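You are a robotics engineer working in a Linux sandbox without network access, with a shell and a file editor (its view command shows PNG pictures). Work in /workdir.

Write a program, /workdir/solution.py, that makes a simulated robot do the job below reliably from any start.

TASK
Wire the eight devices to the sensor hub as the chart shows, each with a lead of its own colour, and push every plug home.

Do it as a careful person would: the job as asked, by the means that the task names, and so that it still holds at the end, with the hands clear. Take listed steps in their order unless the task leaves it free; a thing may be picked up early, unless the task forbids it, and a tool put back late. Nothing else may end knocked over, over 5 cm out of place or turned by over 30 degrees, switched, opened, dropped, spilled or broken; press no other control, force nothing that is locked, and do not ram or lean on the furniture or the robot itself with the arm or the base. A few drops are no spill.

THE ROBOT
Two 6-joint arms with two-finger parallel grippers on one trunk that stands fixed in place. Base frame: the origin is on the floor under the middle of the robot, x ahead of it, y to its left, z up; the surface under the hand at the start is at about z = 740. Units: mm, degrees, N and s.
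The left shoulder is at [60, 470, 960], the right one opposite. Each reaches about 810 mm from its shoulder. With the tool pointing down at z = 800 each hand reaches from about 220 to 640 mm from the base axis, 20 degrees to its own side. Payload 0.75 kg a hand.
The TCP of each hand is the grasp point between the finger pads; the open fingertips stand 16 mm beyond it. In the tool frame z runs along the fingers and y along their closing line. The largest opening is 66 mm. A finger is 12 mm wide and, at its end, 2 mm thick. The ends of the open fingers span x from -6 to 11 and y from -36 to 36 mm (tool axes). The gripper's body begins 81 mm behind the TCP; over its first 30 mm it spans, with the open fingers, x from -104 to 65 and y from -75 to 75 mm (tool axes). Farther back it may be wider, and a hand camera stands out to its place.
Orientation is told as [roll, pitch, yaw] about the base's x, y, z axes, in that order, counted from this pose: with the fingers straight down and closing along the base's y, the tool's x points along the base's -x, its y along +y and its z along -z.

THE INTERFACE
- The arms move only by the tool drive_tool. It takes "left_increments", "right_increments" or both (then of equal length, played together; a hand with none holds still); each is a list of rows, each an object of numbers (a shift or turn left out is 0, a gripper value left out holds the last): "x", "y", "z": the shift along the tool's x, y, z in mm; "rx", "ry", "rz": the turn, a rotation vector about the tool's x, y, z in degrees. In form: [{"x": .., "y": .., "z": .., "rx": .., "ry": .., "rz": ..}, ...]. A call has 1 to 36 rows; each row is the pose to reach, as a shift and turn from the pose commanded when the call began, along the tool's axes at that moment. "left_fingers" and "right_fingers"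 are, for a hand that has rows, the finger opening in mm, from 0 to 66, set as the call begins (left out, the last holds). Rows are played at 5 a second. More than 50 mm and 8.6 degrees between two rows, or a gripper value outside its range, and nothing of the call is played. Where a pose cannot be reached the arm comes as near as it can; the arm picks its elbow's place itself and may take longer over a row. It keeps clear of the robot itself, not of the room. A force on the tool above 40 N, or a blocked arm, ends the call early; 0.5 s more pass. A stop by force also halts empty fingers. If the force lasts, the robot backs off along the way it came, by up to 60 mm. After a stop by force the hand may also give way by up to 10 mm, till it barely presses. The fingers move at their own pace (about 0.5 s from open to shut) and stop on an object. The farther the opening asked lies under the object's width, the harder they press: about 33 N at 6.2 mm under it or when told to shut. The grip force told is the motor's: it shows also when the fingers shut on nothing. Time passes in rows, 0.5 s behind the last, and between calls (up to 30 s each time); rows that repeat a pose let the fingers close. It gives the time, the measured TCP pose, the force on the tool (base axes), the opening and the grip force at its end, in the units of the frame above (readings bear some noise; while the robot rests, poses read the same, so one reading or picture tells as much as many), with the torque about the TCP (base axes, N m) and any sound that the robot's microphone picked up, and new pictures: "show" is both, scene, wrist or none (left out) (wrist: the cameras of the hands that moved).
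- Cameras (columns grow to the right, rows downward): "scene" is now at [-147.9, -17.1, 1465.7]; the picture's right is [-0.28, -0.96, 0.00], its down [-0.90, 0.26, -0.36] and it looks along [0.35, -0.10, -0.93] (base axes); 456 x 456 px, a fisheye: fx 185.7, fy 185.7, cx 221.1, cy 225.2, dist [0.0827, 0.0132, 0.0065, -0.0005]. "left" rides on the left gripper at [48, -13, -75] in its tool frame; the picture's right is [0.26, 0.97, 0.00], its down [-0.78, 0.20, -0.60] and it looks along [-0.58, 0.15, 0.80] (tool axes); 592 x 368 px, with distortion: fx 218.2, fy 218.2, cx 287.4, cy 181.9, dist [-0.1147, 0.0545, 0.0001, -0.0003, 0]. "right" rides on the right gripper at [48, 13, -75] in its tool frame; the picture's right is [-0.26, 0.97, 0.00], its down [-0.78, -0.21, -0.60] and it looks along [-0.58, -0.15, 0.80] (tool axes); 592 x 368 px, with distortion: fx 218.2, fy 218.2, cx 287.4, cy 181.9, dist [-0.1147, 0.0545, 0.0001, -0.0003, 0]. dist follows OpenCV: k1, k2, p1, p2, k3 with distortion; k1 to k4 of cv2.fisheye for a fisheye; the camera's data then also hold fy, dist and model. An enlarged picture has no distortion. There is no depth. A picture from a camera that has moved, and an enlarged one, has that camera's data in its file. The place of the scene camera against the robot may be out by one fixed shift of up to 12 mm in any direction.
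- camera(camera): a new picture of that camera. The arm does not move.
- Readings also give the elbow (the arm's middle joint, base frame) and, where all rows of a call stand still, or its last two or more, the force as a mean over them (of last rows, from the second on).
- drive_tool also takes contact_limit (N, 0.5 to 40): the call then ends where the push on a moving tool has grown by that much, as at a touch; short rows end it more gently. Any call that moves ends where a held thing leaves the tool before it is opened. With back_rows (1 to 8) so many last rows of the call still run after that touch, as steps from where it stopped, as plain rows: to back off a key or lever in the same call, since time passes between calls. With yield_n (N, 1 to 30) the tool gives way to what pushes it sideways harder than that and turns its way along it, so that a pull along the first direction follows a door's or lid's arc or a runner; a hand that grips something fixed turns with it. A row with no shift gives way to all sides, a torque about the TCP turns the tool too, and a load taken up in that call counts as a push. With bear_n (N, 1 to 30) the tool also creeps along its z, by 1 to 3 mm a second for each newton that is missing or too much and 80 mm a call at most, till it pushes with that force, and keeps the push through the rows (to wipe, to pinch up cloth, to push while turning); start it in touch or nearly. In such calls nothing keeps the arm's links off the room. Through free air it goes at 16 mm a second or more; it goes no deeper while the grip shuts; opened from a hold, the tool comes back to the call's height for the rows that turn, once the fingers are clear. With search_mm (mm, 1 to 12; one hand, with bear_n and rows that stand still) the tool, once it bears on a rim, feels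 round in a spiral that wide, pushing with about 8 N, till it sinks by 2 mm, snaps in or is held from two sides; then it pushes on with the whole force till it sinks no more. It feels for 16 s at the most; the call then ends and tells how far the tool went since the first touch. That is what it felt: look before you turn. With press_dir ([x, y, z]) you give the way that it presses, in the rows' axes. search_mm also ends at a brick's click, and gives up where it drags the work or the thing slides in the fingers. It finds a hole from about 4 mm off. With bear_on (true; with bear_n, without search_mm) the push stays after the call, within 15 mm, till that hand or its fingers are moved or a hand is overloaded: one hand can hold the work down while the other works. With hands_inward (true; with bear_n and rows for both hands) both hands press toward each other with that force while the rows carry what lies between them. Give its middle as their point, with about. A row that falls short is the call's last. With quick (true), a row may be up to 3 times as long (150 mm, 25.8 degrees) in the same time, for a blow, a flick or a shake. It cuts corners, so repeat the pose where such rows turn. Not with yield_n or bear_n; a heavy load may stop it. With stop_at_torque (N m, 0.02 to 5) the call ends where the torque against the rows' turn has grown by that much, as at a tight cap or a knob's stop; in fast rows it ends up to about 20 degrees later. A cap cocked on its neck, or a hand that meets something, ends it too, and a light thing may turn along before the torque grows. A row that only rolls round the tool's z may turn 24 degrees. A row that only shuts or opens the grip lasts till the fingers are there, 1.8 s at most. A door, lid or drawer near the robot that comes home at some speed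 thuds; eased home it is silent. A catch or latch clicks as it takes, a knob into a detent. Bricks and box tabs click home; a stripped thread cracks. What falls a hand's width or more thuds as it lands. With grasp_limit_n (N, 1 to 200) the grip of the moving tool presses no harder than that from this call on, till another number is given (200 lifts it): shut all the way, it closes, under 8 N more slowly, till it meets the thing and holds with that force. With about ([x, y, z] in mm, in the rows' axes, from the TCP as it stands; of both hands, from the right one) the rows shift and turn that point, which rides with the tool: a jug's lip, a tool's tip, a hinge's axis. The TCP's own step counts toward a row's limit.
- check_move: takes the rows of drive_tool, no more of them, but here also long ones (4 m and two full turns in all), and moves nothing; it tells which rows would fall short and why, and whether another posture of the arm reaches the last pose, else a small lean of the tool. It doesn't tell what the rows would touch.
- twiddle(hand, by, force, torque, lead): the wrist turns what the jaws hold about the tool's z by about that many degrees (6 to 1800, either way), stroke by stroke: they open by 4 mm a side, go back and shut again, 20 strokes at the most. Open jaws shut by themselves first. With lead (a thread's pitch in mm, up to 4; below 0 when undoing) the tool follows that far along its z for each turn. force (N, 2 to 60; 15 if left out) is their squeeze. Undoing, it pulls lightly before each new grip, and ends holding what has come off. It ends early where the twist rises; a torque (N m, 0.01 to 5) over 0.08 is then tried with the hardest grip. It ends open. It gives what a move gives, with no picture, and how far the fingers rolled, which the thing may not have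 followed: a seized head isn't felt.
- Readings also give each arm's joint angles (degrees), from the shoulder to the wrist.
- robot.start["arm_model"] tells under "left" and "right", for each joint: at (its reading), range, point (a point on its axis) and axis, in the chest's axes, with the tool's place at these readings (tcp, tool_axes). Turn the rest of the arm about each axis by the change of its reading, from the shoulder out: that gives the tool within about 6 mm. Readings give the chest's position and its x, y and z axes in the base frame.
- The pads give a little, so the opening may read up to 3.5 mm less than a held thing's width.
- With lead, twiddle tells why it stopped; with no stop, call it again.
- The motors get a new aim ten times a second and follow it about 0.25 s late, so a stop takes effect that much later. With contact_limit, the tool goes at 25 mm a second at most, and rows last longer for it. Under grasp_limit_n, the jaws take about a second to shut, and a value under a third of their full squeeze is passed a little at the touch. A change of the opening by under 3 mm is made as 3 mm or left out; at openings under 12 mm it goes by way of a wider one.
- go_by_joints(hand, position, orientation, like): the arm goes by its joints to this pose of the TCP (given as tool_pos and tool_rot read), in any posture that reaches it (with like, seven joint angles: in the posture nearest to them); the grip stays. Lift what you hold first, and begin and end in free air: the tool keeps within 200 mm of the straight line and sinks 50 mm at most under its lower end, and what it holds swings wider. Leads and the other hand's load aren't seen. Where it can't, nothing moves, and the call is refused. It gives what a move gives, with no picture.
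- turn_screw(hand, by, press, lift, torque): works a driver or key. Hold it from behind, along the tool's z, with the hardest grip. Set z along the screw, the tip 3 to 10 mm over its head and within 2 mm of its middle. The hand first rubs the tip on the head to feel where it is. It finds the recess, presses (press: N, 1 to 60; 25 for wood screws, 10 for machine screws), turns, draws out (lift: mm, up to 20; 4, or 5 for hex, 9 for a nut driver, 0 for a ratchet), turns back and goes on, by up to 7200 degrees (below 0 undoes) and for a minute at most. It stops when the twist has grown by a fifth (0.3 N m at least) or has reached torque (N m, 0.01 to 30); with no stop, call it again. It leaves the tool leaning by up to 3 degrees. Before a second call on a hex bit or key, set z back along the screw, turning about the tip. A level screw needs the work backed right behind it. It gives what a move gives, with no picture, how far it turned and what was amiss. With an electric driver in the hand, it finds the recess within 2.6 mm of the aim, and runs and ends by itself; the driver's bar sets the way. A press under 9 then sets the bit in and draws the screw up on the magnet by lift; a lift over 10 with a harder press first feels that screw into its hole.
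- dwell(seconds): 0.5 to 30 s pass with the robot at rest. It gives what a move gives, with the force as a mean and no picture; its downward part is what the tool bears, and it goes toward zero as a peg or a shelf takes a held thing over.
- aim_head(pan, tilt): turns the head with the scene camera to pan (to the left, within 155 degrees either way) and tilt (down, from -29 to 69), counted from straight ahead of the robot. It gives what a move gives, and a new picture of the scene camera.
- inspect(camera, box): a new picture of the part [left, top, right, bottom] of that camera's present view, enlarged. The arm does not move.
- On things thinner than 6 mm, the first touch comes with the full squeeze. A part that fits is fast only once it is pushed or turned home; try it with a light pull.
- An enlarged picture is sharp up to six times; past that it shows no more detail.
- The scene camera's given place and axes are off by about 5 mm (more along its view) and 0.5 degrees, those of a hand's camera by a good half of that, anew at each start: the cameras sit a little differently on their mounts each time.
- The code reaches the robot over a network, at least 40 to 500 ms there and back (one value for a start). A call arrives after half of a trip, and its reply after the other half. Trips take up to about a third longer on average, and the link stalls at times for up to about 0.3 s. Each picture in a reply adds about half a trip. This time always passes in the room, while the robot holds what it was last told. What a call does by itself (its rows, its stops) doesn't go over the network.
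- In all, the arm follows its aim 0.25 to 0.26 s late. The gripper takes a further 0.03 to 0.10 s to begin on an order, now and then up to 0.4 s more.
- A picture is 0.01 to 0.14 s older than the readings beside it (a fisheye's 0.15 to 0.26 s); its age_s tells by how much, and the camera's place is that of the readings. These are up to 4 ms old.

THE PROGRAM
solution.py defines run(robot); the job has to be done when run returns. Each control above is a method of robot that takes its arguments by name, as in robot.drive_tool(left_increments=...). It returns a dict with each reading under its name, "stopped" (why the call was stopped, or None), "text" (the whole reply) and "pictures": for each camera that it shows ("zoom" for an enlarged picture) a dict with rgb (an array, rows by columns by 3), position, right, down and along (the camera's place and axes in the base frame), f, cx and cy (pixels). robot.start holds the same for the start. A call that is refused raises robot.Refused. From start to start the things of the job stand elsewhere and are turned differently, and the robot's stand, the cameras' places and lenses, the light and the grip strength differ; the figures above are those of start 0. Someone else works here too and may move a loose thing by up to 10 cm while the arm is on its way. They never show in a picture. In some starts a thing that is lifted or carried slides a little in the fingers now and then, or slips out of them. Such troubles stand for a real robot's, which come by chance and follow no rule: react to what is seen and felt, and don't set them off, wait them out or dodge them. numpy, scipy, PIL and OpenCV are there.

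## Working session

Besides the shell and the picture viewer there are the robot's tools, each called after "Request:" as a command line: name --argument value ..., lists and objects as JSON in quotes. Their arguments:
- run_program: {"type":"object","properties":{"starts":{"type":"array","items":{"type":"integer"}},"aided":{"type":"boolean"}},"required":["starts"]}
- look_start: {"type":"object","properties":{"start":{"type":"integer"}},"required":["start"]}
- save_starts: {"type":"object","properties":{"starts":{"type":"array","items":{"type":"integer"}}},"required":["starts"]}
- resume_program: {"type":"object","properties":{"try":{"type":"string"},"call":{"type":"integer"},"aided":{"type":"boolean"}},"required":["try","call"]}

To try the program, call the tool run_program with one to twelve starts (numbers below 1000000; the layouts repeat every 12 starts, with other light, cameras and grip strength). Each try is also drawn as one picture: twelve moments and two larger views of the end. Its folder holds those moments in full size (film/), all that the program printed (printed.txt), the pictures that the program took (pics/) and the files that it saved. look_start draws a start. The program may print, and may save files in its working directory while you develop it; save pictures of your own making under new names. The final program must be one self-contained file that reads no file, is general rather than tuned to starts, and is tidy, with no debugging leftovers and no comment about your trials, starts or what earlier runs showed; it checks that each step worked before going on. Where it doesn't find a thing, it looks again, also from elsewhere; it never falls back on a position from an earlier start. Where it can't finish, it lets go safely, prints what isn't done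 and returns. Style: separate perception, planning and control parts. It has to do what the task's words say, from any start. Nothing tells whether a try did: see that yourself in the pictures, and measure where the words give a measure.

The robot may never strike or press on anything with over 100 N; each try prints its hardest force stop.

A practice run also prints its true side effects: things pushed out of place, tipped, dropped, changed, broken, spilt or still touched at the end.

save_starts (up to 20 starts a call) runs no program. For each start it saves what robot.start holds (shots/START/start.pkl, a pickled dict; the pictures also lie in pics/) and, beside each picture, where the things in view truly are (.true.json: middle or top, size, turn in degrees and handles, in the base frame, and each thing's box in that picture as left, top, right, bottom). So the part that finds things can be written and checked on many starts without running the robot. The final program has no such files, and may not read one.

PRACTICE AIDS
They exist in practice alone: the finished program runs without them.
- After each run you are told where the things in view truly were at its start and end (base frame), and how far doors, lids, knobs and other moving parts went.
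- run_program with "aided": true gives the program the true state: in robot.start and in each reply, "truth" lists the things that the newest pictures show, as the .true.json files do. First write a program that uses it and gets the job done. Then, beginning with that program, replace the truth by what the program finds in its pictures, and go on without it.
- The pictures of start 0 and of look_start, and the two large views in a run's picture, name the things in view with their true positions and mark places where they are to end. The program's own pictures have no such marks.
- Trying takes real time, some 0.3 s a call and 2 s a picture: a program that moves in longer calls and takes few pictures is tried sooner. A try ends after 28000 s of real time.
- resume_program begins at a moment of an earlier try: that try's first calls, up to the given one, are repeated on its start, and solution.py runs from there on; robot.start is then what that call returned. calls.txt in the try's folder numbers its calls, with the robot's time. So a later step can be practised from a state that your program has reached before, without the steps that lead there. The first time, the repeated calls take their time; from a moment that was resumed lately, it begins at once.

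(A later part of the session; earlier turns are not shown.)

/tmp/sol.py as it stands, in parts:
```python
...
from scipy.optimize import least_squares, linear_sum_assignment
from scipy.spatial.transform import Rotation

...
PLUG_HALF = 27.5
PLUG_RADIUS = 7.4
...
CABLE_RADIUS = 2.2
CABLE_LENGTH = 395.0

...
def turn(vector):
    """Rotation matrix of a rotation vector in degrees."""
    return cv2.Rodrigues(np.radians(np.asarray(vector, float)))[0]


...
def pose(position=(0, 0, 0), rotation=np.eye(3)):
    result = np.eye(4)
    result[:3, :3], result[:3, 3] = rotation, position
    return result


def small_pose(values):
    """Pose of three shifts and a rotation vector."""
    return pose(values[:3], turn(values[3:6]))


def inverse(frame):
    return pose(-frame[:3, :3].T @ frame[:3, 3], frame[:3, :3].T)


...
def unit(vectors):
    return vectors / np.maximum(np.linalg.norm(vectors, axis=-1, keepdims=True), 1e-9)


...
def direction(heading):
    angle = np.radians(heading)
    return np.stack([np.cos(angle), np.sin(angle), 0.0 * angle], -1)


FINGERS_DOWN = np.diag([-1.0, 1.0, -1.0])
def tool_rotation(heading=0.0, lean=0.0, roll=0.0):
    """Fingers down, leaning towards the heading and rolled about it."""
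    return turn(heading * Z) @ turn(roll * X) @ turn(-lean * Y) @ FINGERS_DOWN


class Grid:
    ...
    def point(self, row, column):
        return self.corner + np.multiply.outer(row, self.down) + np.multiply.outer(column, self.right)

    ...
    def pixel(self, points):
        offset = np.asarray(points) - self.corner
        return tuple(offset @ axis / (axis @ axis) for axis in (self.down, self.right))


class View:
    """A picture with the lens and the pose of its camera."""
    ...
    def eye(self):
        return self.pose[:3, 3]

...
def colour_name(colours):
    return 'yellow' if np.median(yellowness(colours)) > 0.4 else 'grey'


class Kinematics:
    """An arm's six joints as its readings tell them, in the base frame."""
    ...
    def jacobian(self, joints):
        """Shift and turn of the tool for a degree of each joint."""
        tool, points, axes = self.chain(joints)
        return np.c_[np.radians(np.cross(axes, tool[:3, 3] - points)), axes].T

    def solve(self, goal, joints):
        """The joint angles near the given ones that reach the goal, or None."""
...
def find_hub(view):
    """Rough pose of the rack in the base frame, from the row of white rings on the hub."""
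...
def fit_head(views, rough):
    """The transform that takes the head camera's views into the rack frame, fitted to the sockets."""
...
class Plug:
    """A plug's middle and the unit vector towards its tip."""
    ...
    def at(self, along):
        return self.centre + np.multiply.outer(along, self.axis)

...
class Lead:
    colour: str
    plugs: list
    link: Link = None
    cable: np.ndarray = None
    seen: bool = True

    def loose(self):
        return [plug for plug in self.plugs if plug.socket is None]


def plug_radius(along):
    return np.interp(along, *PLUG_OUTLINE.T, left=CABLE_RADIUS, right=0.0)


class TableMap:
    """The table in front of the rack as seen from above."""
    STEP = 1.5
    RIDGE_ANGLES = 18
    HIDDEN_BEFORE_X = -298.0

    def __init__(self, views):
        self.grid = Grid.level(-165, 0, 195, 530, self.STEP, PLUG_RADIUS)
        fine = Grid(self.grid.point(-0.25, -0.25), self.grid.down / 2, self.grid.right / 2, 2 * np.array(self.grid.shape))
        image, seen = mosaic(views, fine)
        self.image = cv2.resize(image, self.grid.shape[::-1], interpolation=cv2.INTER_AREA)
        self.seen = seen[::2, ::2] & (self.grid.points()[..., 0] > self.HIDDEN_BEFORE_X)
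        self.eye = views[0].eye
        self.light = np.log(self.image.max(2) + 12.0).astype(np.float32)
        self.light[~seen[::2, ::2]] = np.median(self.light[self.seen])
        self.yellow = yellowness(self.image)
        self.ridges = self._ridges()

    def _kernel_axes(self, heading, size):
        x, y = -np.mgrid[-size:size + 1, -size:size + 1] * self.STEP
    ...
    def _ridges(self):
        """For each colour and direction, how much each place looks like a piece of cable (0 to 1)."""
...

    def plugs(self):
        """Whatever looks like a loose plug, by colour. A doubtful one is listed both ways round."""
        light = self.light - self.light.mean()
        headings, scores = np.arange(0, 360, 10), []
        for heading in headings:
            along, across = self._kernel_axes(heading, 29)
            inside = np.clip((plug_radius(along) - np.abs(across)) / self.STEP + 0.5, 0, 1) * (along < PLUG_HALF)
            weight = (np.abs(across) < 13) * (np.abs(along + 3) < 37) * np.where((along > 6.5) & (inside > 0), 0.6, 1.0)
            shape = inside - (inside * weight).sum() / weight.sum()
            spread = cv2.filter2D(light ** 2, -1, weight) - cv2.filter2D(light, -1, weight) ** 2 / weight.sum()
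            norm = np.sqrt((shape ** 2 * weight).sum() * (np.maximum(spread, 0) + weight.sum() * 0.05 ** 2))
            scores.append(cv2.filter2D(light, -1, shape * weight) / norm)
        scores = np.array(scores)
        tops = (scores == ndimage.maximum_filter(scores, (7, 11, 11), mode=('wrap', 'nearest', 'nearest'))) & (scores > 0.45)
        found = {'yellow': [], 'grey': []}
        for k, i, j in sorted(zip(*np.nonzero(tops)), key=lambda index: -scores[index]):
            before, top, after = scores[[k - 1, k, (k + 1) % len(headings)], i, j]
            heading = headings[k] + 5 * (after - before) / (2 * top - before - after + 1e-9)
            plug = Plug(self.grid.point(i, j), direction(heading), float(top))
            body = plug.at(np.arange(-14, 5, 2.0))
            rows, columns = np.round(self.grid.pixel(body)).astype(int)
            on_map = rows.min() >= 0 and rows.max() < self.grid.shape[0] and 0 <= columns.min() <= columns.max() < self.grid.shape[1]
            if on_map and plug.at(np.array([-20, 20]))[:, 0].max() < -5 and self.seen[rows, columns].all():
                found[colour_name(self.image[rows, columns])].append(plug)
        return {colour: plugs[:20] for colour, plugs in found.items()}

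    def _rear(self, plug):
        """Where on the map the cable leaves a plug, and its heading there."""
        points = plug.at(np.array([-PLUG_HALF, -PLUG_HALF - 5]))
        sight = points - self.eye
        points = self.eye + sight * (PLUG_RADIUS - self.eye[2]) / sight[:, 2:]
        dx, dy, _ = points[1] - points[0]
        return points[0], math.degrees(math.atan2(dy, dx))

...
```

View /tmp/m.png

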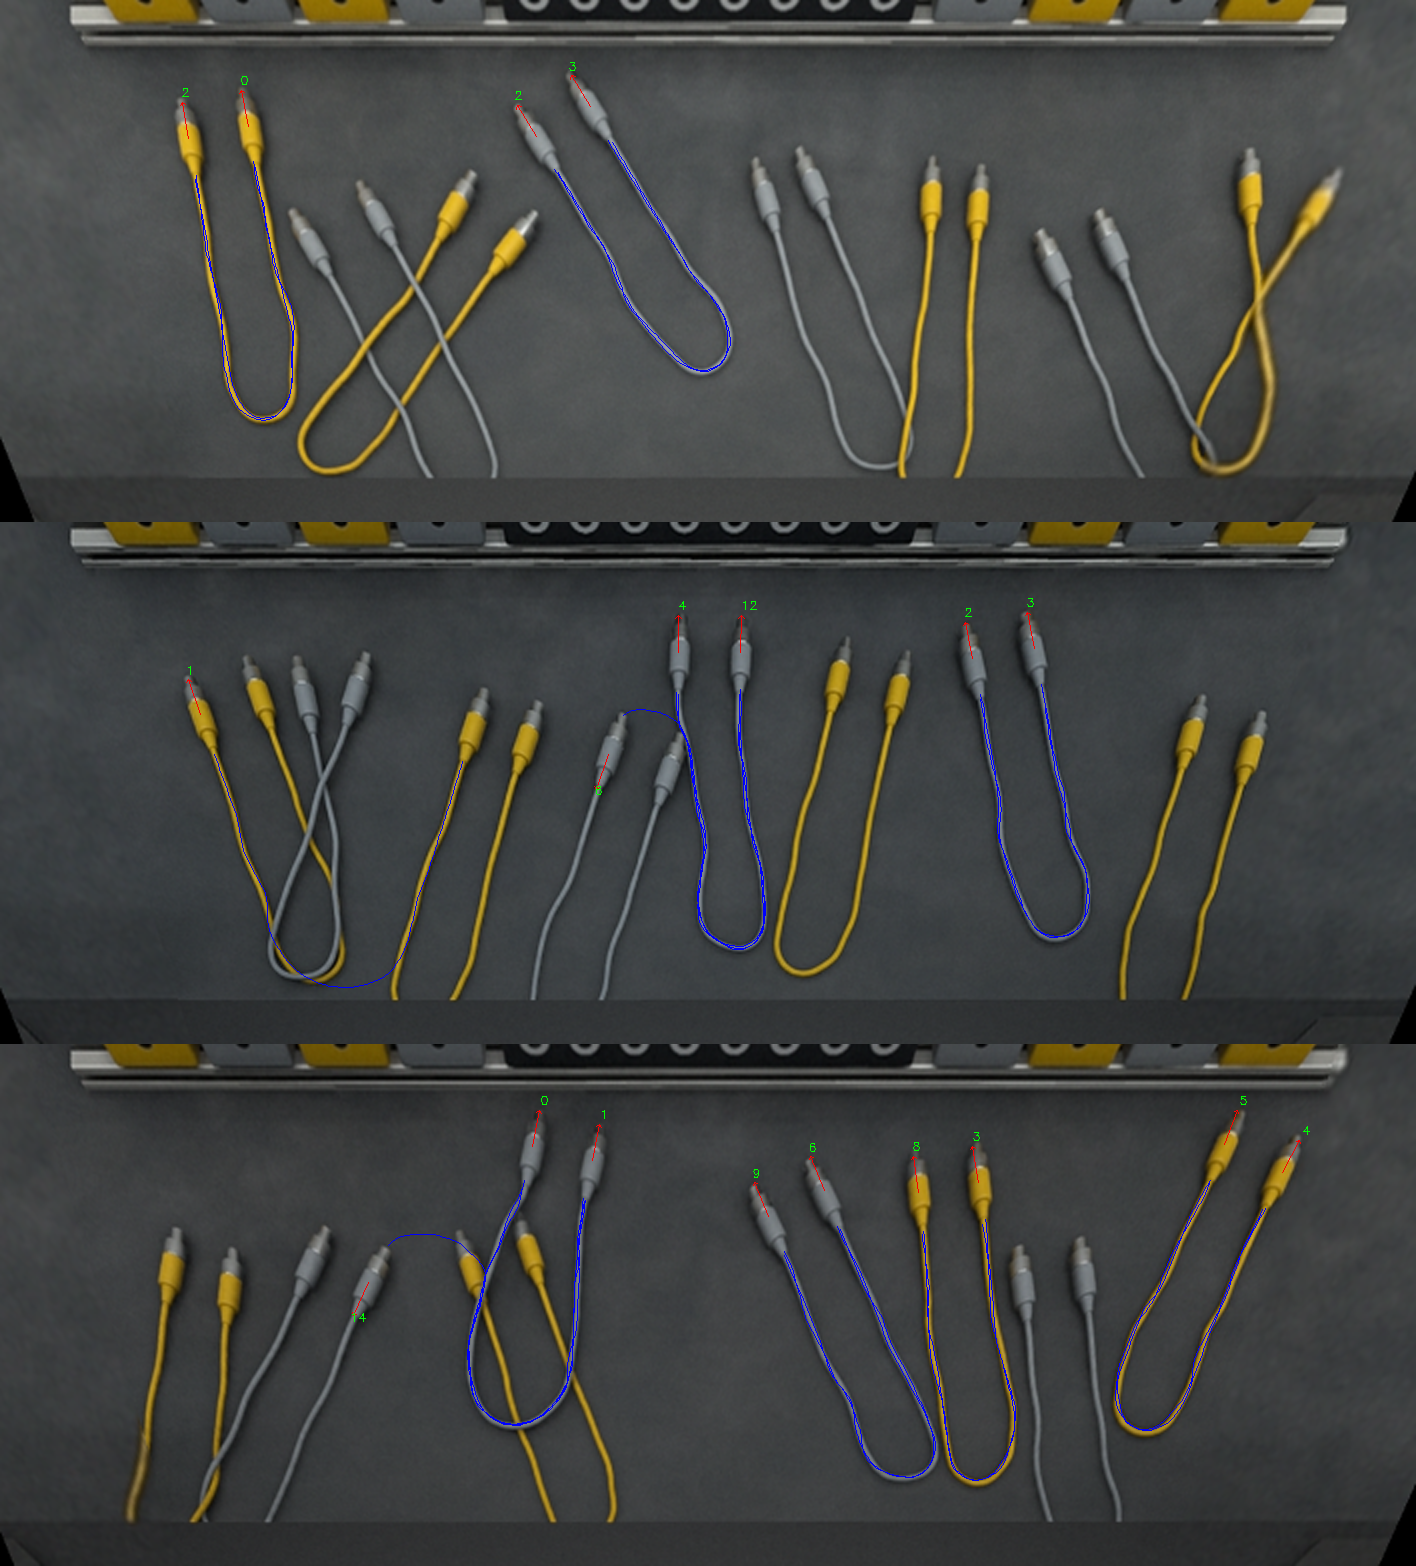

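```bash
cd /workdir; python3 - <<'EOF'
p='src/25_leads.py'; s=open(p).read()
a=s.index("    def _rear(self, plug):")
s=s[:a]+'''    def cells(self, points):
        return tuple(np.clip(np.round(v).astype(int), 0, n - 1) for v, n in zip(self.grid.pixel(points), self.grid.shape))

    def lack_of_cable(self, colour, points, headings):
        """0 where a cable of this colour runs through the point along the heading, 1 where none does."""
        cells = self.cells(points)
        layer = np.round(np.asarray(headings) * self.RIDGE_ANGLES / 180).astype(int) % self.RIDGE_ANGLES
        return np.where(self.seen[cells], (1 - self.ridges[colour][(layer, *cells)]) ** 2, 0.2)

    def flatten(self, points):
        """Where points above the table show on the map."""
        sight = points - self.eye
        return self.eye + sight * (PLUG_RADIUS - self.eye[2]) / sight[..., 2:]


class Trail:
    """The likely courses of a cable from a plug to about its middle, found by a beam search."""
    STRIDE, WIDTH, LEEWAY = 4.0, 400, 10
    BENDS = np.array([0, -4, 4, -9, 9, -16, 16, -26, 26.0])

    def __init__(self, table, plug, colour):
        start, behind = table.flatten(plug.at(np.array([-PLUG_HALF, -PLUG_HALF - 5])))
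        heading = Plug(start, behind - start).heading
        places = start + np.outer([0, -1.5, 1.5, -3, 3], direction(heading + 90))
        headings, turning, costs = np.full(5, heading), np.zeros(5), np.zeros(5)
        self.half = int((CABLE_LENGTH / 2 + (0 if plug.socket is None else 30)) / self.STRIDE)
        self.history, ends, self.end_index = [], [], []
        for count in range(self.half + self.LEEWAY):
            parents = np.repeat(np.arange(len(places)), len(self.BENDS))
            bends = np.tile(self.BENDS, len(places))
            headings = headings[parents] + bends
            places = places[parents] + self.STRIDE * direction(headings)
            costs = (costs[parents] + table.lack_of_cable(colour, places, headings)
                     + (bends / 35) ** 2 + ((bends - turning[parents]) / 30) ** 2)
            order = np.argsort(costs)
            cells = np.round(places[:, :2] / 3) @ (1e5, 1e2) + np.round(headings % 360 / 12)
            keep = order[np.sort(np.unique(cells[order], return_index=True)[1])[:self.WIDTH]]
            places, headings, turning, costs = places[keep], headings[keep], bends[keep], costs[keep]
            self.history.append((places, parents[keep]))
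            surplus = np.full(len(keep), (count + 1 - self.half) * self.STRIDE / 14)
            state = np.c_[places[:, :2] / 3, direction(headings)[:, :2] * 4, np.sqrt(costs), surplus]
            if count + 1 == self.half:
                self.middle = state
            if count + self.LEEWAY >= self.half:
                ends.append(state)
                self.end_index += [(count, k) for k in range(len(keep))]
        self.ends = cKDTree(np.vstack(ends))

    def _course(self, count, index):
        course = []
        for places, parents in self.history[count::-1]:
            course.append(places[index])
            index = parents[index]
        return np.array(course[::-1])

    def join(self, other):
        """Cost and course of the best cable from this plug to the other's."""
        gaps, partners = other.ends.query(self.middle * (1, 1, -1, -1, 0, 0), distance_upper_bound=8.0)
        costs = gaps ** 2 + self.middle[:, 4] ** 2
        best = costs.argmin()
        if not np.isfinite(costs[best]):
            return np.inf, None
        return costs[best], np.vstack([self._course(self.half - 1, best), other._course(*other.end_index[partners[best]])[::-1]])


def overlapping(first, second):
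    along = np.linspace(-14, 14, 8)
    return np.linalg.norm(first.at(along)[:, None] - second.at(along), axis=2).min() < 7


def cheapest_disjoint(choices, clash):
    """One (cost, plugs, ...) from each list such that no two plugs clash and the sum of costs is least."""
    partial = [(0.0, (), ())]
    for options in choices:
        partial = sorted(((cost + option[0], used + option[1], chosen + (option,))
                          for cost, used, chosen in partial for option in options
                          if not any((a, b) in clash for a in used for b in option[1])),
                         key=lambda entry: entry[0])[:300]
    return partial[0][2] if partial else ()


class LeadFinder:
    """Tells which plugs on a map of the table belong to which lead of one colour."""
    WORST_CABLE, UNSEEN = 30.0, 26.0

    def __init__(self, table, colour):
        self.table, self.colour = table, colour
        self.plugs = table.plugs[colour]
        self.trails = {plug: Trail(table, plug, colour) for plug in self.plugs}
        self.clash = {(a, b) for a in self.plugs for b in self.plugs if overlapping(a, b)}
        self.cables = {}

    def _cable(self, first, second):
        if (first, second) not in self.cables:
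            if first not in self.trails:
                self.trails[first] = Trail(self.table, first, self.colour)
            cost, course = self.trails[first].join(self.trails[second])
            self.cables[first, second] = (cost, course) if cost < self.WORST_CABLE else (self.WORST_CABLE, None)
        return self.cables[first, second]

    def _pairs(self):
        return [pair for pair in itertools.combinations(self.plugs, 2) if pair not in self.clash]

    @staticmethod
    def _doubt(plug):
        return 35 * max(0.82 - plug.score, 0)

    def discover(self, count):
        """So many leads, of which nothing is known yet; the two plugs of an unused lead lie close."""
        options = []
        for pair in self._pairs():
            cost, course = self._cable(*pair)
            apart = np.linalg.norm(pair[0].centre - pair[1].centre)
            if course is not None:
                options.append((cost + sum(map(self._doubt, pair)) + min(apart, 200) / 30, pair, course))
        chosen = cheapest_disjoint([options] * count, self.clash)
        return [Lead(self.colour, list(pair), cable=course) for _, pair, course in chosen]

    def _options(self, lead):
        def moved(old, new):
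            shift = np.linalg.norm(new.centre - old.centre) + 25 * np.linalg.norm(new.axis - old.axis)
            return self._doubt(new) + 5 * math.log1p(shift / lead.roam)

        options, loose = [], lead.loose()
        if len(loose) == 2:
            for pair in self._pairs():
                cost, course = self._cable(*pair)
                for order in (pair, pair[::-1]):
                    options.append((cost + sum(map(moved, loose, order)), order, order, course))
            for plug, k in itertools.product(self.plugs, (0, 1)):
                order = (plug, None) if k == 0 else (None, plug)
                options.append((moved(loose[k], plug) + self.UNSEEN, (plug,), order, None))
        else:
            seated = next(plug for plug in lead.plugs if plug.socket is not None)
            for plug in self.plugs:
                cost, course = self._cable(seated, plug)
                options.append((cost + moved(loose[0], plug), (plug,), (plug,), course))
        options = sorted(options, key=lambda option: option[0])[:25]
        return options + [(self.UNSEEN * (len(loose) + 0.5), (), (None,) * len(loose), None)]

    def update(self, leads):
        """Gives known leads the plugs that fit the cables' courses and their last places best."""
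        chosen = cheapest_disjoint([self._options(lead) for lead in leads], self.clash)
        for lead, (cost, _, found, course) in zip(leads, chosen):
            for old, new in zip(lead.loose(), found):
                old.score = 0.0 if new is None else new.score
                if new is not None:
                    old.centre, old.axis = new.centre, new.axis
            lead.cable, lead.cost = course, cost
            if None not in found:
                lead.roam = Lead.roam


'''
s=s.replace("""    cable: np.ndarray = None
    seen: bool = True
""","""    cable: np.ndarray = None
    roam: float = 8.0
    cost: float = 0.0
""")
s=s.replace("        self.ridges = self._ridges()\n","        self.ridges = self._ridges()\n        self.plugs = self._plugs()\n").replace("def plugs(self):","def _plugs(self):")
a=s.index("            body = plug.at(np.arange(-14, 5, 2.0))"); b=s.index("    def cells(self")
s=s[:a]+'''            body = self.cells(plug.at(np.arange(-14, 5, 2.0)))
            if plug.at(np.array([-20, 20]))[:, 0].max() < -5 and self.seen[body].all():
                colour = colour_name(self.image[body])
                lack = np.mean([min(self.lack_of_cable(colour, plug.at(-PLUG_HALF) - k * direction(heading + fan), heading + fan)
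                                    .min() for fan in (np.arange(-30, 31, 6),)) for k in (6, 12, 18, 24)])
                plug.score -= 0.35 * lack
                found[colour].append(plug)
        return {colour: sorted((plug for plug in plugs if plug.score > 0.45), key=lambda plug: -plug.score)[:14]
                for colour, plugs in found.items()}

'''+s[b:]
s=s.replace('''                lack = np.mean([min(self.lack_of_cable(colour, plug.at(-PLUG_HALF) - k * direction(heading + fan), heading + fan)
                                    .min() for fan in (np.arange(-30, 31, 6),)) for k in (6, 12, 18, 24)])
                plug.score -= 0.35 * lack
''','''                fan = heading + np.arange(-24, 25, 6)
                tails = plug.at(-PLUG_HALF) - np.multiply.outer([6, 12, 18, 24], direction(fan))
                plug.score -= 0.35 * self.lack_of_cable(colour, tails, fan).min(1).mean()
''')
open(p,'w').write(s)
p='src/00_head.py'; s=open(p).read()
s=s.replace("from scipy.spatial.transform","from scipy.spatial import cKDTree\nfrom scipy.spatial.transform"); open(p,'w').write(s)
EOF
cat src/*.py > /tmp/sol.py
cat > dev/draw.py <<'EOF'
def draw_map(T,leads,sc=2):
    im=cv2.resize(T.image,None,fx=sc,fy=sc,interpolation=cv2.INTER_CUBIC)[...,::-1].copy()
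    px=lambda p:(np.stack(T.grid.pixel(p)[::-1],-1)*sc+.5).astype(np.int32)
    for n,l in enumerate(leads):
        if l.cable is not None and l.loose(): cv2.polylines(im,[px(l.cable)],False,(255,0,0))
        for p in l.loose():
            cv2.arrowedLine(im,tuple(px(p.centre)),tuple(px(p.at(27.5))),(0,0,255) if p.score else (255,0,255),1); cv2.putText(im,f'{n}',tuple(px(p.at(32.))),0,.45,(0,255,0))
    return im
EOF
cat > dev/a4.py <<'EOF'
import sys,pickle,time; sys.path.insert(0,'/tmp')
import sol; from sol import *
exec(open('dev/draw.py').read())
np.set_printoptions(suppress=True,linewidth=200,precision=2)
out=[]
for s in range(12):
    L=pickle.load(open(f'runs/004_start{s}/log.pkl','rb'))
    V=[View(r['pictures']['zoom']) for r in L if 'zoom' in r['pictures']]
    H=fit_head(V[1:3],find_hub(V[0])); V=[v.moved(H) for v in V]
    t=time.time(); T=TableMap(V); t1=time.time(); leads=[]
    for c in T.plugs:
        F=LeadFinder(T,c); l=F.discover(4); F.update(l); leads+=l; print(s,c,np.array([p.score for p in F.plugs])[6:11],np.array([x.cost for x in l]).round(0),end=' ')
    print(round(t1-t,1),round(time.time()-t1,1))
    out.append(draw_map(T,leads,1)[10:240])
cv2.imwrite('/tmp/m.png',np.hstack([np.vstack(out[:6]),np.vstack(out[6:])]))
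EOF
python3 dev/a4.py
```

```text
0 yellow [0.8  0.8  0.57 0.55 0.53] [ 8.  9. 14.  6.] 0 grey [0.78 0.76 0.53 0.53 0.5 ] [ 7.  9. 10. 11.] 2.2 1.3
1 yellow [0.85 0.78 0.6  0.59 0.57] [ 5. 10.  4.  5.] 1 grey [0.78 0.78 0.55 0.53 0.5 ] [ 8.  9.  5. 11.] 2.0 1.2
2 yellow [0.82 0.82 0.61 0.58 0.58] [3. 8. 8. 9.] 2 grey [0.81 0.81 0.56 0.56 0.56] [ 5. 10. 15.  9.] 2.1 1.3
3 yellow [0.82 0.8  0.6  0.6  0.6 ] [4. 6. 6. 6.] 3 grey [0.79 0.79 0.56 0.53 0.52] [ 5.  9. 10. 18.] 2.0 1.3
4 yellow [0.82 0.82 0.47 0.46 0.46] [ 7.  8. 10. 15.] 4 grey [0.79 0.75 0.74 0.54 0.54] [ 5. 12.  9. 11.] 2.1 1.3
5 yellow [0.82 0.81 0.57 0.53 0.52] [ 7.  7.  8. 10.] 5 grey [0.77 0.77 0.59 0.58 0.55] [ 6. 12. 13.  6.] 2.0 1.4
6 yellow [0.82 0.82 0.51 0.5  0.5 ] [6. 8. 7. 8.] 6 grey [0.8  0.64 0.57 0.55 0.53] [ 8. 13. 11. 18.] 2.1 1.3
7 yellow [0.79 0.78 0.49 0.48 0.47] [7. 7. 8. 8.] 7 grey [0.74 0.74 0.54 0.52 0.52] [ 8. 13. 18. 13.] 2.0 1.3
8 yellow [0.8  0.79 0.61 0.6  0.6 ] [ 5.  6.  6. 13.] 8 grey [0.78 0.77 0.55 0.55 0.54] [ 7.  9.  4. 13.] 2.0 1.2
9 yellow [0.8  0.8  0.59 0.55 0.54] [ 6.  7.  8. 12.] 9 grey [0.77 0.76 0.56 0.55 0.5 ] [ 4.  9. 12. 15.] 2.0 1.3
10 yellow [0.81 0.8  0.55 0.55 0.53] [ 5.  5.  9. 10.] 10 grey [0.79 0.74 0.55 0.53 0.52] [ 8.  9. 15. 16.] 2.1 1.4
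11 yellow [0.84 0.79 0.55 0.54 0.54] [ 5.  6.  7. 11.] 11 grey [0.75 0.74 0.55 0.54 0.53] [ 8. 14. 15.  6.] 2.0 1.3
```

View /tmp/m.png

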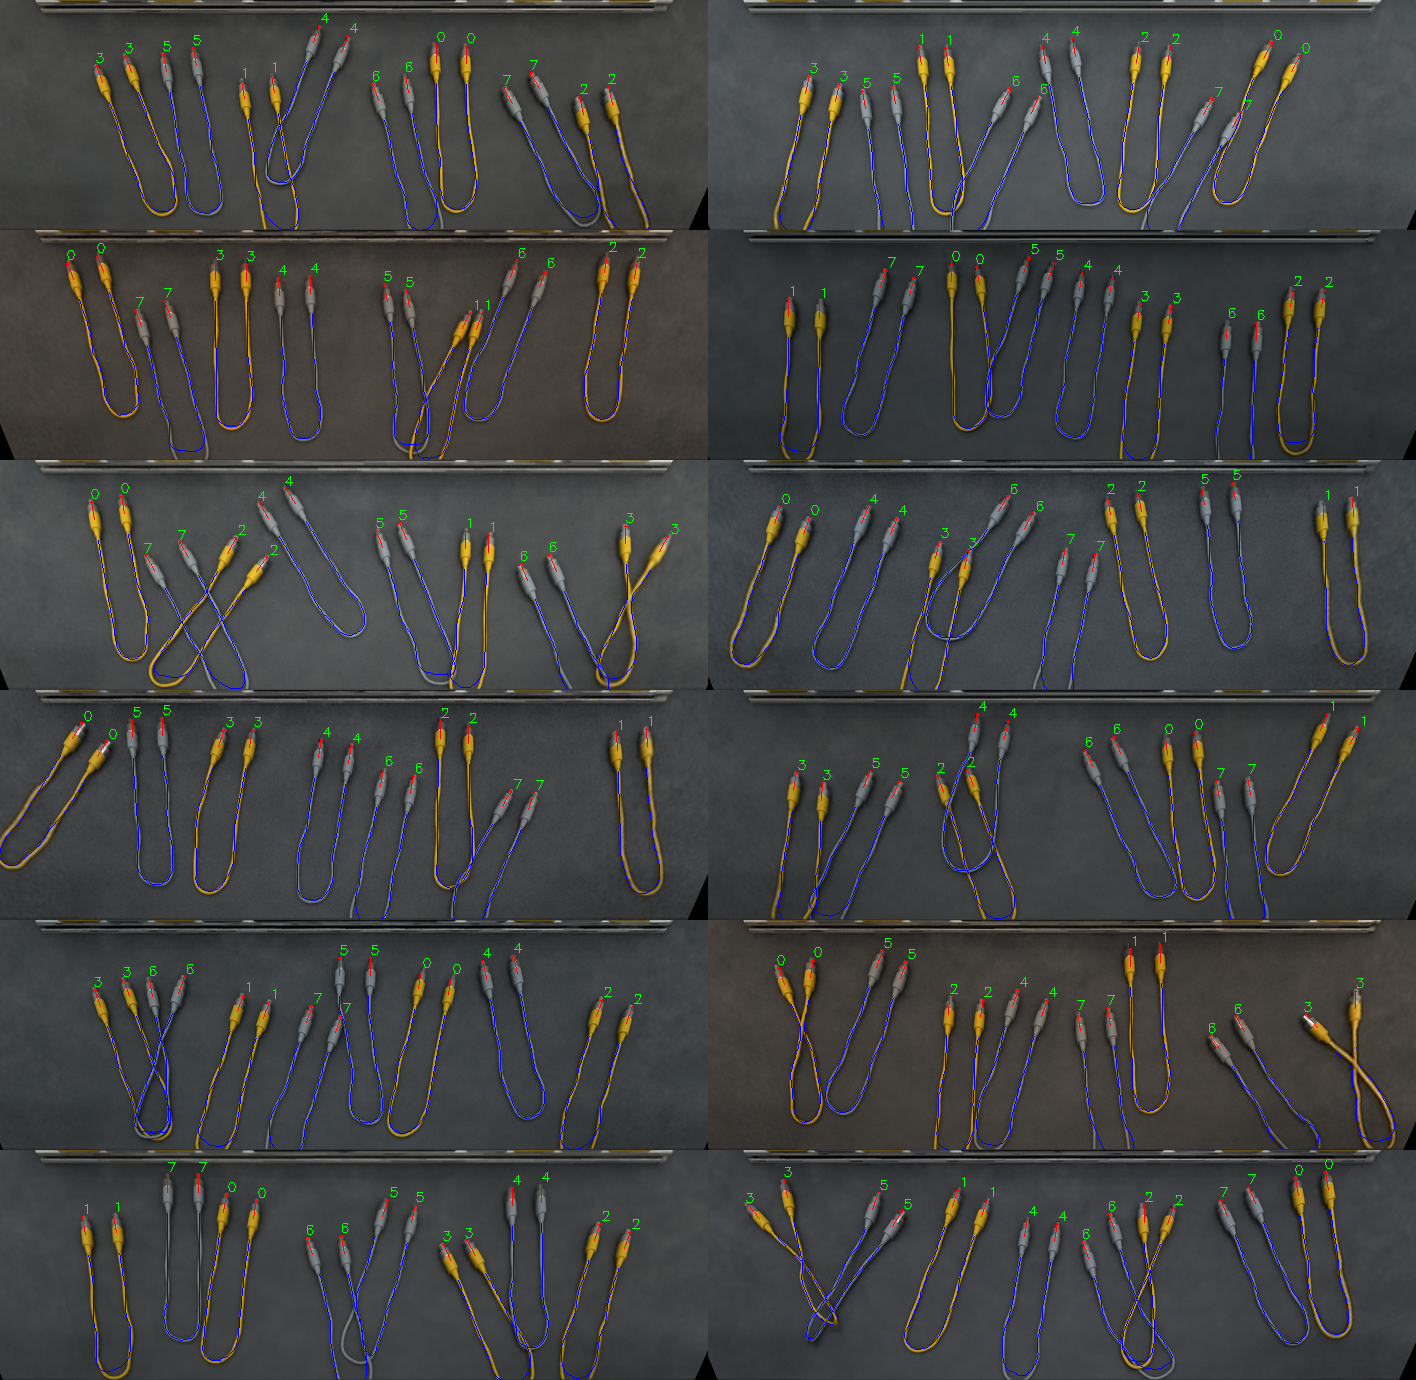

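```bash
cd /workdir; sed -i 's/^CABLE_LENGTH = 395.0/CABLE_LENGTH = 408.0/' src/00_head.py; sed -i 's/HIDDEN_BEFORE_X = -298.0/HIDDEN_BEFORE_X = -318.0/' src/25_leads.py
cat > src/28_close.py <<'EOF'
# ======================================================================================
# Perception: a plug or a socket at close range
# ======================================================================================

def bilinear(image, pixels):
    pixels = np.asarray(pixels, np.float32)
    values = cv2.remap(image, pixels.reshape(len(pixels), -1, 2), None, cv2.INTER_LINEAR)
    return values.reshape(pixels.shape[:-1] + image.shape[2:])


class Edges:
    """How strong an edge runs across a given direction anywhere in a picture, from 0 to 1."""

    def __init__(self, view, blur):
        image = cv2.GaussianBlur(np.log(view.rgb + np.float32(10)), (0, 0), blur)
        dv, du = (blur * slope for slope in np.gradient(image, axis=(0, 1)))
        self.tensor = np.dstack([(du * du).mean(2), 2 * (du * dv).mean(2), (dv * dv).mean(2)])

    def across(self, pixels, normals):
        """For pixels of shape (points, trials, 2) and one normal for each point."""
        weights = np.c_[normals[:, 0] ** 2, normals.prod(1), normals[:, 1] ** 2]
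        slope = np.sqrt(np.maximum((bilinear(self.tensor, pixels) * weights[:, None]).sum(-1), 0))
        return slope / (slope + 0.04)


class PlugContour:
    """The rims and flanks that a plug shows to a camera above and behind it."""
    RIMS = ((27.4, 3.8), (17.2, 6.8), (6.3, 7.35), (-16.5, 4.9), (-27.5, 3.0))
    FLANKS = ((22.5, 26.5), (8.0, 16.0), (-13.0, 5.0), (-26.5, -21.0))

    @classmethod
    def curves(cls, plug, eye):
        offset = eye - plug.centre
        offset = offset - plug.axis * (offset @ plug.axis)
        up = unit(offset)
        side = np.cross(plug.axis, up)

        def surface(along, radius, angle):
            return plug.at(along) + np.reshape(radius, (-1, 1)) * (np.outer(np.cos(angle), up) + np.outer(np.sin(angle), side))

        curves = [surface(along, radius, np.linspace(-1.15, 1.15, 16)) for along, radius in cls.RIMS]
        for ends, sign in itertools.product(cls.FLANKS, (-1, 1)):
            along = np.linspace(*ends, 8)
            radius = plug_radius(along)
            curves.append(surface(along, radius, sign * np.arccos(radius / np.linalg.norm(offset))))
        return curves

    @classmethod
    def project(cls, plug, view):
        """Pixels along the contour and the normals there."""
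        curves = [view.project(curve) for curve in cls.curves(plug, view.eye)]
        tangents = unit(np.vstack([np.gradient(curve, axis=0) for curve in curves]))
        return np.vstack(curves), tangents[:, ::-1] * (1, -1)


def nearest_edges(edges, pixels, normals, reach):
    """The offset of the best edge along each normal, and its strength."""
    offsets = np.linspace(-reach, reach, 41)
    strength = edges.across(pixels[:, None] + offsets[:, None] * normals[:, None], normals)
    tops = np.pad((strength[:, 1:-1] >= strength[:, :-2]) & (strength[:, 1:-1] > strength[:, 2:]), ((0, 0), (1, 1)))
    best = (strength * tops * np.exp(-(offsets / reach) ** 2)).argmax(1)
    index = np.arange(len(pixels))
    return offsets[best], (strength * tops)[index, best]


def fit_plug(view, guess, up, spread, reach):
    """Fits a plug's contour to an enlarged picture.

    The spread tells how far the guess may be out: along the plug, sideways and in the
    direction up (mm), then in yaw and pitch (degrees). The score is the share of the
    contour that was found.
    """
    side = unit(np.cross(up, guess.axis))
    frame = np.array([guess.axis, side, np.cross(guess.axis, side)])
    spread = np.array(spread, float)
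    scale = view.focal[0] / np.linalg.norm(guess.centre - view.eye)

    def varied(values):
        return Plug(guess.centre + values[:3] @ frame, unit(np.r_[1, np.tan(np.radians(values[3:]))] @ frame))

    def settle(values):
        for window in (1.2, 0.8, 0.5, 0.35):
            pixels, normals = PlugContour.project(varied(values), view)
            offsets, strength = nearest_edges(fine, pixels, normals, window * scale)
            targets = pixels + offsets[:, None] * normals

            def errors(trial):
                return ((PlugContour.project(varied(trial), view)[0] - targets) * normals).sum(1) / scale

            slopes = np.array([errors(values + 0.1 * d) - errors(values) for d in np.eye(5)]).T / 0.1
            misses, step = errors(values), np.zeros(5)
            for _ in range(6):
                weights = strength / (1 + ((misses + slopes @ step) / (0.3 * window)) ** 2) / 0.3 ** 2
                normal = slopes.T @ (slopes * weights[:, None]) + np.diag(spread ** -2)
                step = -np.linalg.solve(normal, slopes.T @ (weights * misses) + values / spread ** 2)
            values = values + step
        pixels, normals = PlugContour.project(varied(values), view)
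        offsets, strength = nearest_edges(fine, pixels, normals, 0.5 * scale)
        plug = varied(values)
        plug.score = float(np.mean(np.minimum(strength / 0.3, 1) * np.exp(-(offsets / (0.3 * scale)) ** 2)))
        return plug.score - 0.004 * ((values / spread) ** 2).sum(), plug

    coarse, fine = Edges(view, 0.35 * scale), Edges(view, max(0.11 * scale, 1.0))
    shifts = np.array(list(itertools.product(np.arange(-reach, reach + 0.1, 0.5), repeat=2)))
    starts = []
    for angles in itertools.product(*(np.arange(-2 * s // 3 + 1, 2 * s // 3 + 1) * 3.0 for s in spread[3:])):
        values = np.r_[0, 0, 0, angles]
        pixels, normals = PlugContour.project(varied(values), view)
        slopes = np.array([PlugContour.project(varied(values + d), view)[0] - pixels for d in np.eye(5)[:2]])
        scores = coarse.across(pixels[:, None] + np.einsum('sk,kpc->psc', shifts, slopes), normals).mean(0)
        starts.append((scores.max(), np.r_[shifts[scores.argmax()], 0, angles]))
    starts.sort(key=lambda start: -start[0])
    return max((settle(values) for _, values in starts[:3]), key=lambda result: result[0])[1]


EOF
cat src/*.py > /tmp/sol.py
cat > dev/a5.py <<'EOF'
import sys,pickle,time; sys.path.insert(0,'/tmp')
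import sol; from sol import *
np.set_printoptions(suppress=True,linewidth=200,precision=2)
def tool(r,h): return pose(r[h+'_tool_pos'],Rotation.from_euler('xyz',r[h+'_tool_rot'],degrees=True).as_matrix()@FINGERS_DOWN)
out=[]
for run in('007','008','010','011','012'):
    L=pickle.load(open(f'runs/{run}_start0/log.pkl','rb'))
    for k,(n,a,r) in enumerate(L):
        if 'left_tool_pos' in r: last=r
        if n=='inspect' and a['camera']=='left':
            v=View(r['pictures']['zoom']); T=tool(last,'left'); ps=[t for t in last['truth'] if 'plug' in t['name']]
            held=last['left_gripper_width']<15
            if held:
                g=Plug(np.array([9,1.5,-13.])@tool_rotation(0,20),tool_rotation(0,20).T@X).moved(T); sp=(3,2,2,1,3); up=turn(0*Z)@Z
            else:
                t=min(ps,key=lambda t:np.linalg.norm(t['centre']-T[:3,3])); g=Plug(np.array(t['centre'])+[-3,1,0],direction(t['yaw']+90)); sp=(5,5,3,4,2)
            t0=time.time(); p=fit_plug(v,g,Z,sp,6); q=p.moved(inverse(T)); print(run,k,held,a['box'],q.centre,q.axis,round(math.degrees(math.atan2(q.axis[2],-q.axis[0])),1),round(p.score,2),round(time.time()-t0,2))
            im=(255*(v.rgb/255.)**.6).astype(np.uint8)[...,::-1].copy(); im=cv2.copyMakeBorder(im,0,600-im.shape[0],0,600-im.shape[1],0)
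            for u in PlugContour.project(p,v)[0]: cv2.circle(im,tuple(np.round(u).astype(int)),1,(0,0,255),-1)
            out.append(im[:420][::-1,::-1])
out=out[:12]; out+=[out[0]*0]*(-len(out)%3)
cv2.imwrite('/tmp/m.png',np.vstack([np.hstack(out[i:i+3]) for i in range(0,len(out),3)]))
EOF
python3 dev/a5.py
```

```text
007 3 True [215, 70, 375, 170] [ 2.4  -1.12 14.02] [-0.96 -0.01  0.28] 16.2 0.42 0.21
007 8 True [215, 70, 375, 170] [ 0.76 -0.69 14.9 ] [-0.93 -0.02  0.38] 22.2 0.32 0.17
007 13 True [215, 70, 375, 170] [ 3.23 -1.68 12.65] [-0.95 -0.02  0.3 ] 17.7 0.4 0.17
008 7 True [235, 100, 355, 220] [-7.91 -0.53 15.29] [-0.94  0.01  0.34] 19.9 0.52 0.18
008 20 True [235, 100, 355, 220] [-5.95 -0.75 15.25] [-0.92 -0.    0.38] 22.5 0.52 0.19
011 13 True [235, 100, 355, 220] [ 0.55 -0.64 12.91] [-0.94 -0.01  0.34] 20.1 0.52 0.19
012 10 True [235, 100, 355, 220] [ 0.44 -0.29 14.95] [-0.92 -0.    0.38] 22.5 0.55 0.18
012 19 True [235, 100, 355, 220] [-7.8  -2.31 14.34] [-0.96 -0.01  0.27] 15.7 0.48 0.17
012 23 False [235, 100, 355, 220] [ 7.68 -6.55 46.67] [-0.93 -0.05  0.35] 20.7 0.3 0.23
```

View /tmp/m.png

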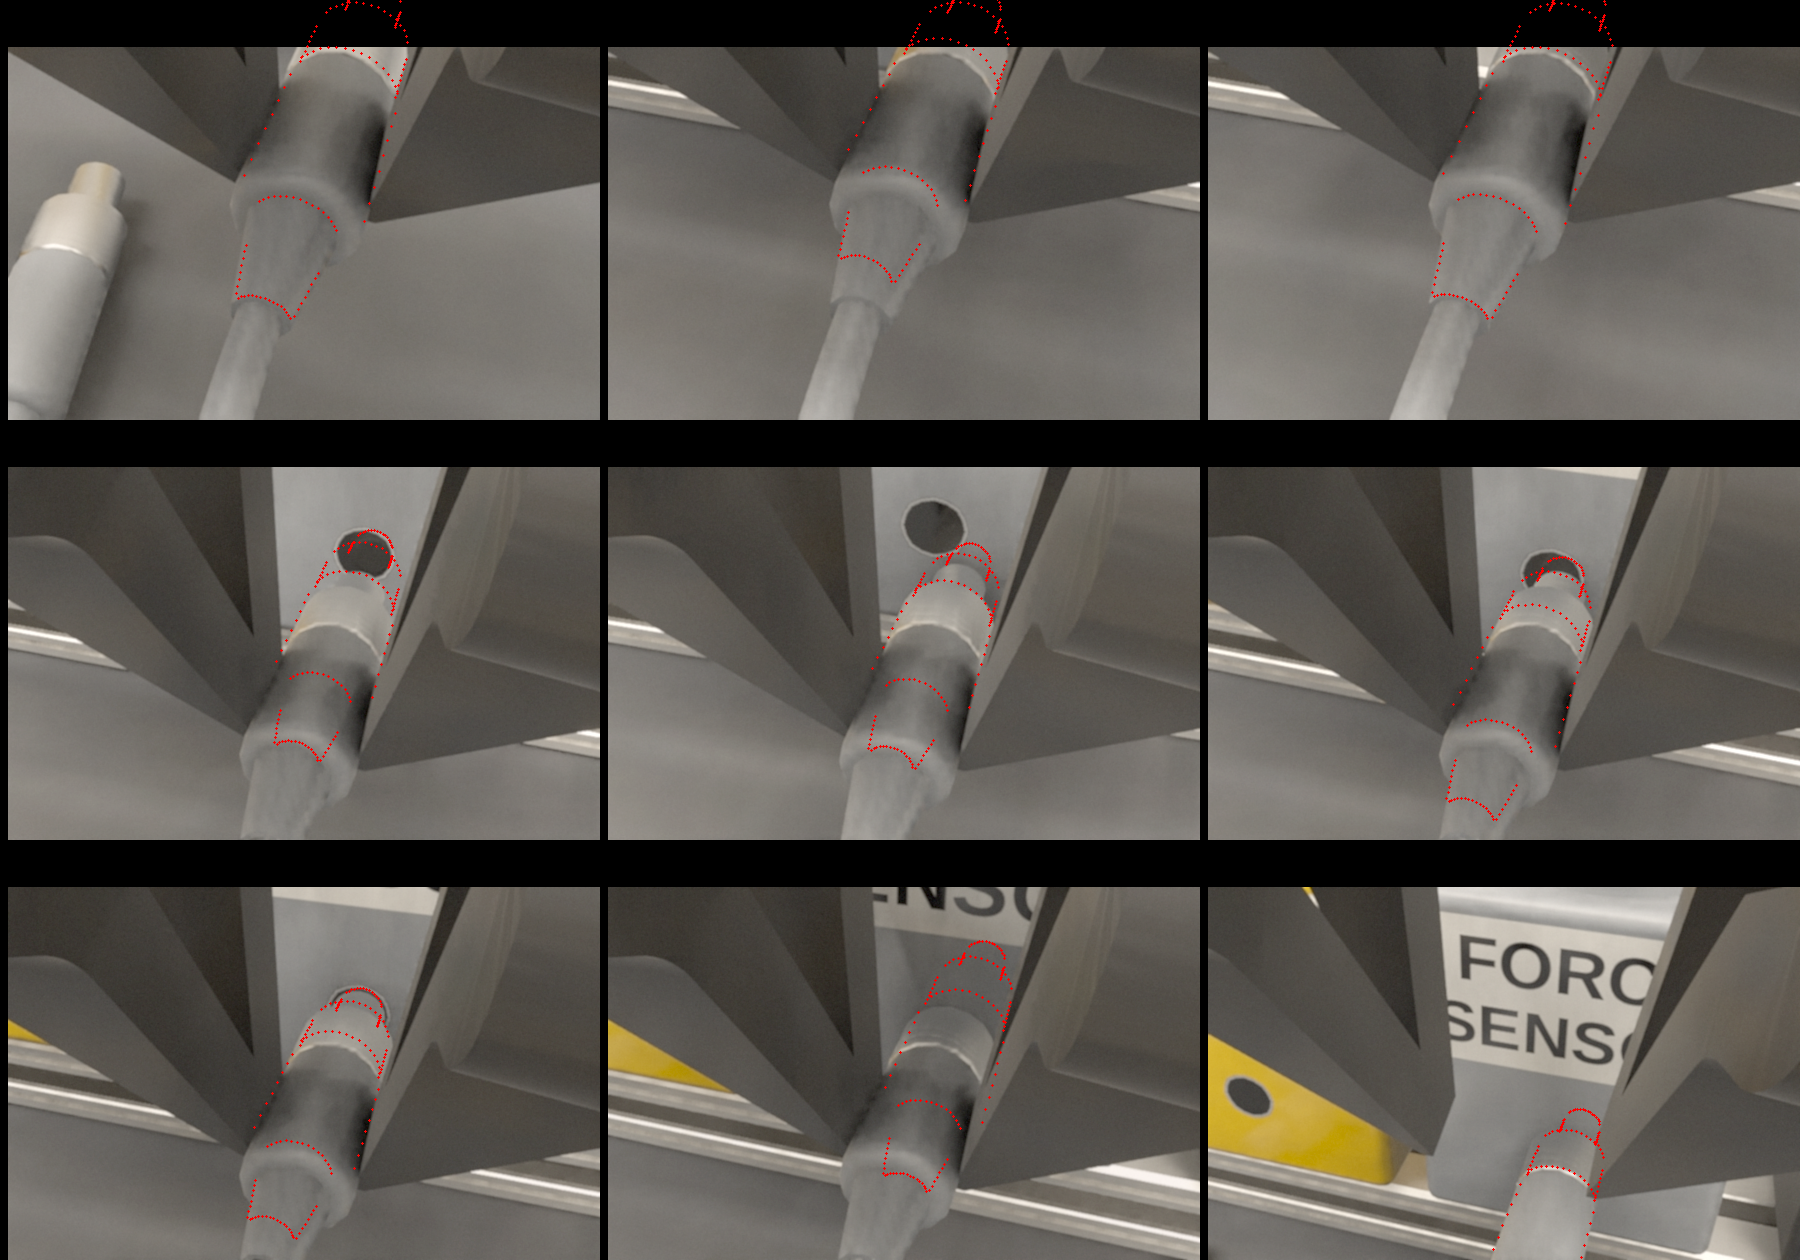

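```bash
cd /workdir; cat > /tmp/k.py <<'EOF'
import sys,pickle; sys.path.insert(0,'/tmp')
from sol import *
np.set_printoptions(suppress=True,linewidth=200,precision=2)
def tool(r,h): return pose(r[h+'_tool_pos'],Rotation.from_euler('xyz',r[h+'_tool_rot'],degrees=True).as_matrix()@FINGERS_DOWN)
A=pickle.load(open('shots/0/start.pkl','rb'))['arm_model']; K=Kinematics(A['left'],pose((0,0,960.1)))
E=[];T=[]
for run in('011','012'):
    L=pickle.load(open(f'runs/{run}_start0/log.pkl','rb')); cmd=pose([460.,205,810],tool_rotation(0,20))
    for n,a,r in L:
        if n!='drive_tool': continue
        w=a['left_increments'][-1]; cmd=cmd@small_pose([w[k] for k in('x','y','z','rx','ry','rz')])
        q=K.solve(tool(r,'left'),np.array(r['left_joint angles'])[K.used]); qc=K.solve(cmd,q); J=K.jacobian(q); J[3:]=np.radians(J[3:]); J[:3]/=1000
        tau=-np.degrees(J.T@np.r_[r['left_ft_force'],r['left_moment']]); E.append(qc-q); T.append(tau)
        if run=='012': print(q,qc-q,tau)
E=np.array(E);T=np.array(T)
for j in range(6):
    k=np.polyfit(E[:,j],T[:,j],1); print(j,k,(T[:,j]-np.polyval(k,E[:,j])).std().round(2),T[:,j].std().round(2))
EOF
python3 /tmp/k.py
```

```text
[ 41.34  36.13  90.8  -20.7   39.72  56.41] [-0.08  0.39 -0.77  0.06  0.5   0.04] [ 0.7  -0.82 -3.89 -0.05 -2.22  0.13]
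[ 40.06  38.24  88.06 -20.07  40.32  55.15] [-0.11  0.62 -1.06 -0.27  0.54  0.18] [ 0.15 -0.58 -3.15 -0.37 -1.9  -0.08]
[ 40.06  39.05  86.41 -20.15  41.31  54.85] [ 0.02  0.31 -0.56 -0.19  0.04  0.07] [ 0.9  -0.79 -3.76 -0.35 -2.19 -0.15]
[ 39.94  39.33  85.53 -19.5   41.5   54.3 ] [-0.23  0.27 -0.27 -0.46 -0.19  0.05] [ 0.14 -0.96 -3.97 -0.39 -2.24 -0.07]
[ 39.62  39.69  84.89 -19.33  41.7   53.9 ] [-0.26  0.26 -0.29 -0.47 -0.17 -0.15] [ 0.15 -0.88 -3.93 -0.36 -2.27 -0.06]
[ 39.34  40.    84.37 -19.38  41.84  53.06] [-0.31  0.4  -0.65 -0.29  0.04  0.  ] [ 0.48 -0.87 -3.94 -0.42 -2.29 -0.15]
[ 39.15  40.4   83.77 -19.39  41.94  52.65] [-0.3   0.28 -0.61 -0.14  0.16  0.12] [ 0.03 -0.9  -3.96 -0.37 -2.27 -0.03]
[ 39.    40.62  83.21 -19.25  42.25  52.43] [-0.31  0.3  -0.58 -0.11  0.09  0.1 ] [ 0.55 -1.25 -3.98 -0.3  -2.26 -0.06]
[ 38.96  40.74  82.82 -19.    42.69  52.14] [-0.41  0.43 -0.7  -0.23 -0.16  0.1 ] [-0.06 -0.33 -4.24 -0.41 -2.64 -0.09]
[ 38.78  40.94  82.5  -19.02  42.53  52.15] [-1.07  0.28 -0.85 -0.46 -0.19 -0.07] [-0.56  0.7  -1.71 -0.45 -1.42 -0.13]
[ 38.66  40.93  82.47 -18.72  42.49  51.72] [-1.77  0.37 -1.33 -0.98 -0.06  0.2 ] [-1.38 -2.41 -6.24 -0.95 -3.33 -0.03]
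[ 38.45  41.06  82.2  -18.6   42.4   51.31] [-2.39  0.34 -1.61 -1.32 -0.02  0.43] [-2.32 -2.63 -6.5  -1.32 -3.23 -0.02]
[ 38.45  41.22  81.95 -18.69  42.59  51.45] [-3.03  0.28 -1.92 -1.4  -0.24  0.11] [-3.13 -2.43 -6.62 -1.65 -3.38 -0.13]
[ 38.35  41.49  81.4  -18.6   43.02  51.14] [-3.91  0.17 -2.02 -1.71 -0.68  0.23] [-3.9  -2.73 -8.57 -1.83 -4.48 -0.07]
[ 38.    41.84  80.76 -18.38  42.87  50.95] [-4.28 -0.03 -2.02 -2.11 -0.56  0.22] [-5.79 -3.7  -8.84 -2.27 -4.24 -0.02]
[ 37.97  41.86  80.66 -18.32  43.08  50.59] [-5.03 -1.29 -1.71 -2.18 -0.74  0.31] [-6.53 -7.3  -8.64 -2.59 -3.01 -0.01]
[ 37.88  41.99  80.33 -17.86  43.42  50.59] [-5.71 -0.34 -3.08 -2.81 -1.06  0.13] [ -7.23  -6.9  -13.24  -2.99  -6.14   0.08]
[ 38.09  41.92  80.42 -18.12  43.3   50.61] [-0.23 -1.05  0.4  -0.31 -0.05  0.08] [-0.38 -0.25  3.34  0.17  2.26 -0.01]
[ 38.06  41.9   80.38 -18.11  43.68  50.47] [-0.19 -1.03  0.44 -0.32 -0.42  0.22] [ 0.1  -0.69  1.23  0.02  1.08 -0.04]
[ 38.46  37.3   82.33 -17.8   46.    50.42] [ 0.24 -1.06  0.51 -0.23  0.05  0.11] [-0.45 -0.39  3.3   0.22  2.44 -0.02]
0 [1.17 0.26] 0.56 1.32
1 [ 0.05 -0.92] 1.09 1.09
2 [5.   0.47] 1.4 3.45
3 [ 0.92 -0.05] 0.33 0.55
4 [ 0.87 -1.56] 2.01 2.03
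5 [ 0.1  -0.04] 0.06 0.06
```

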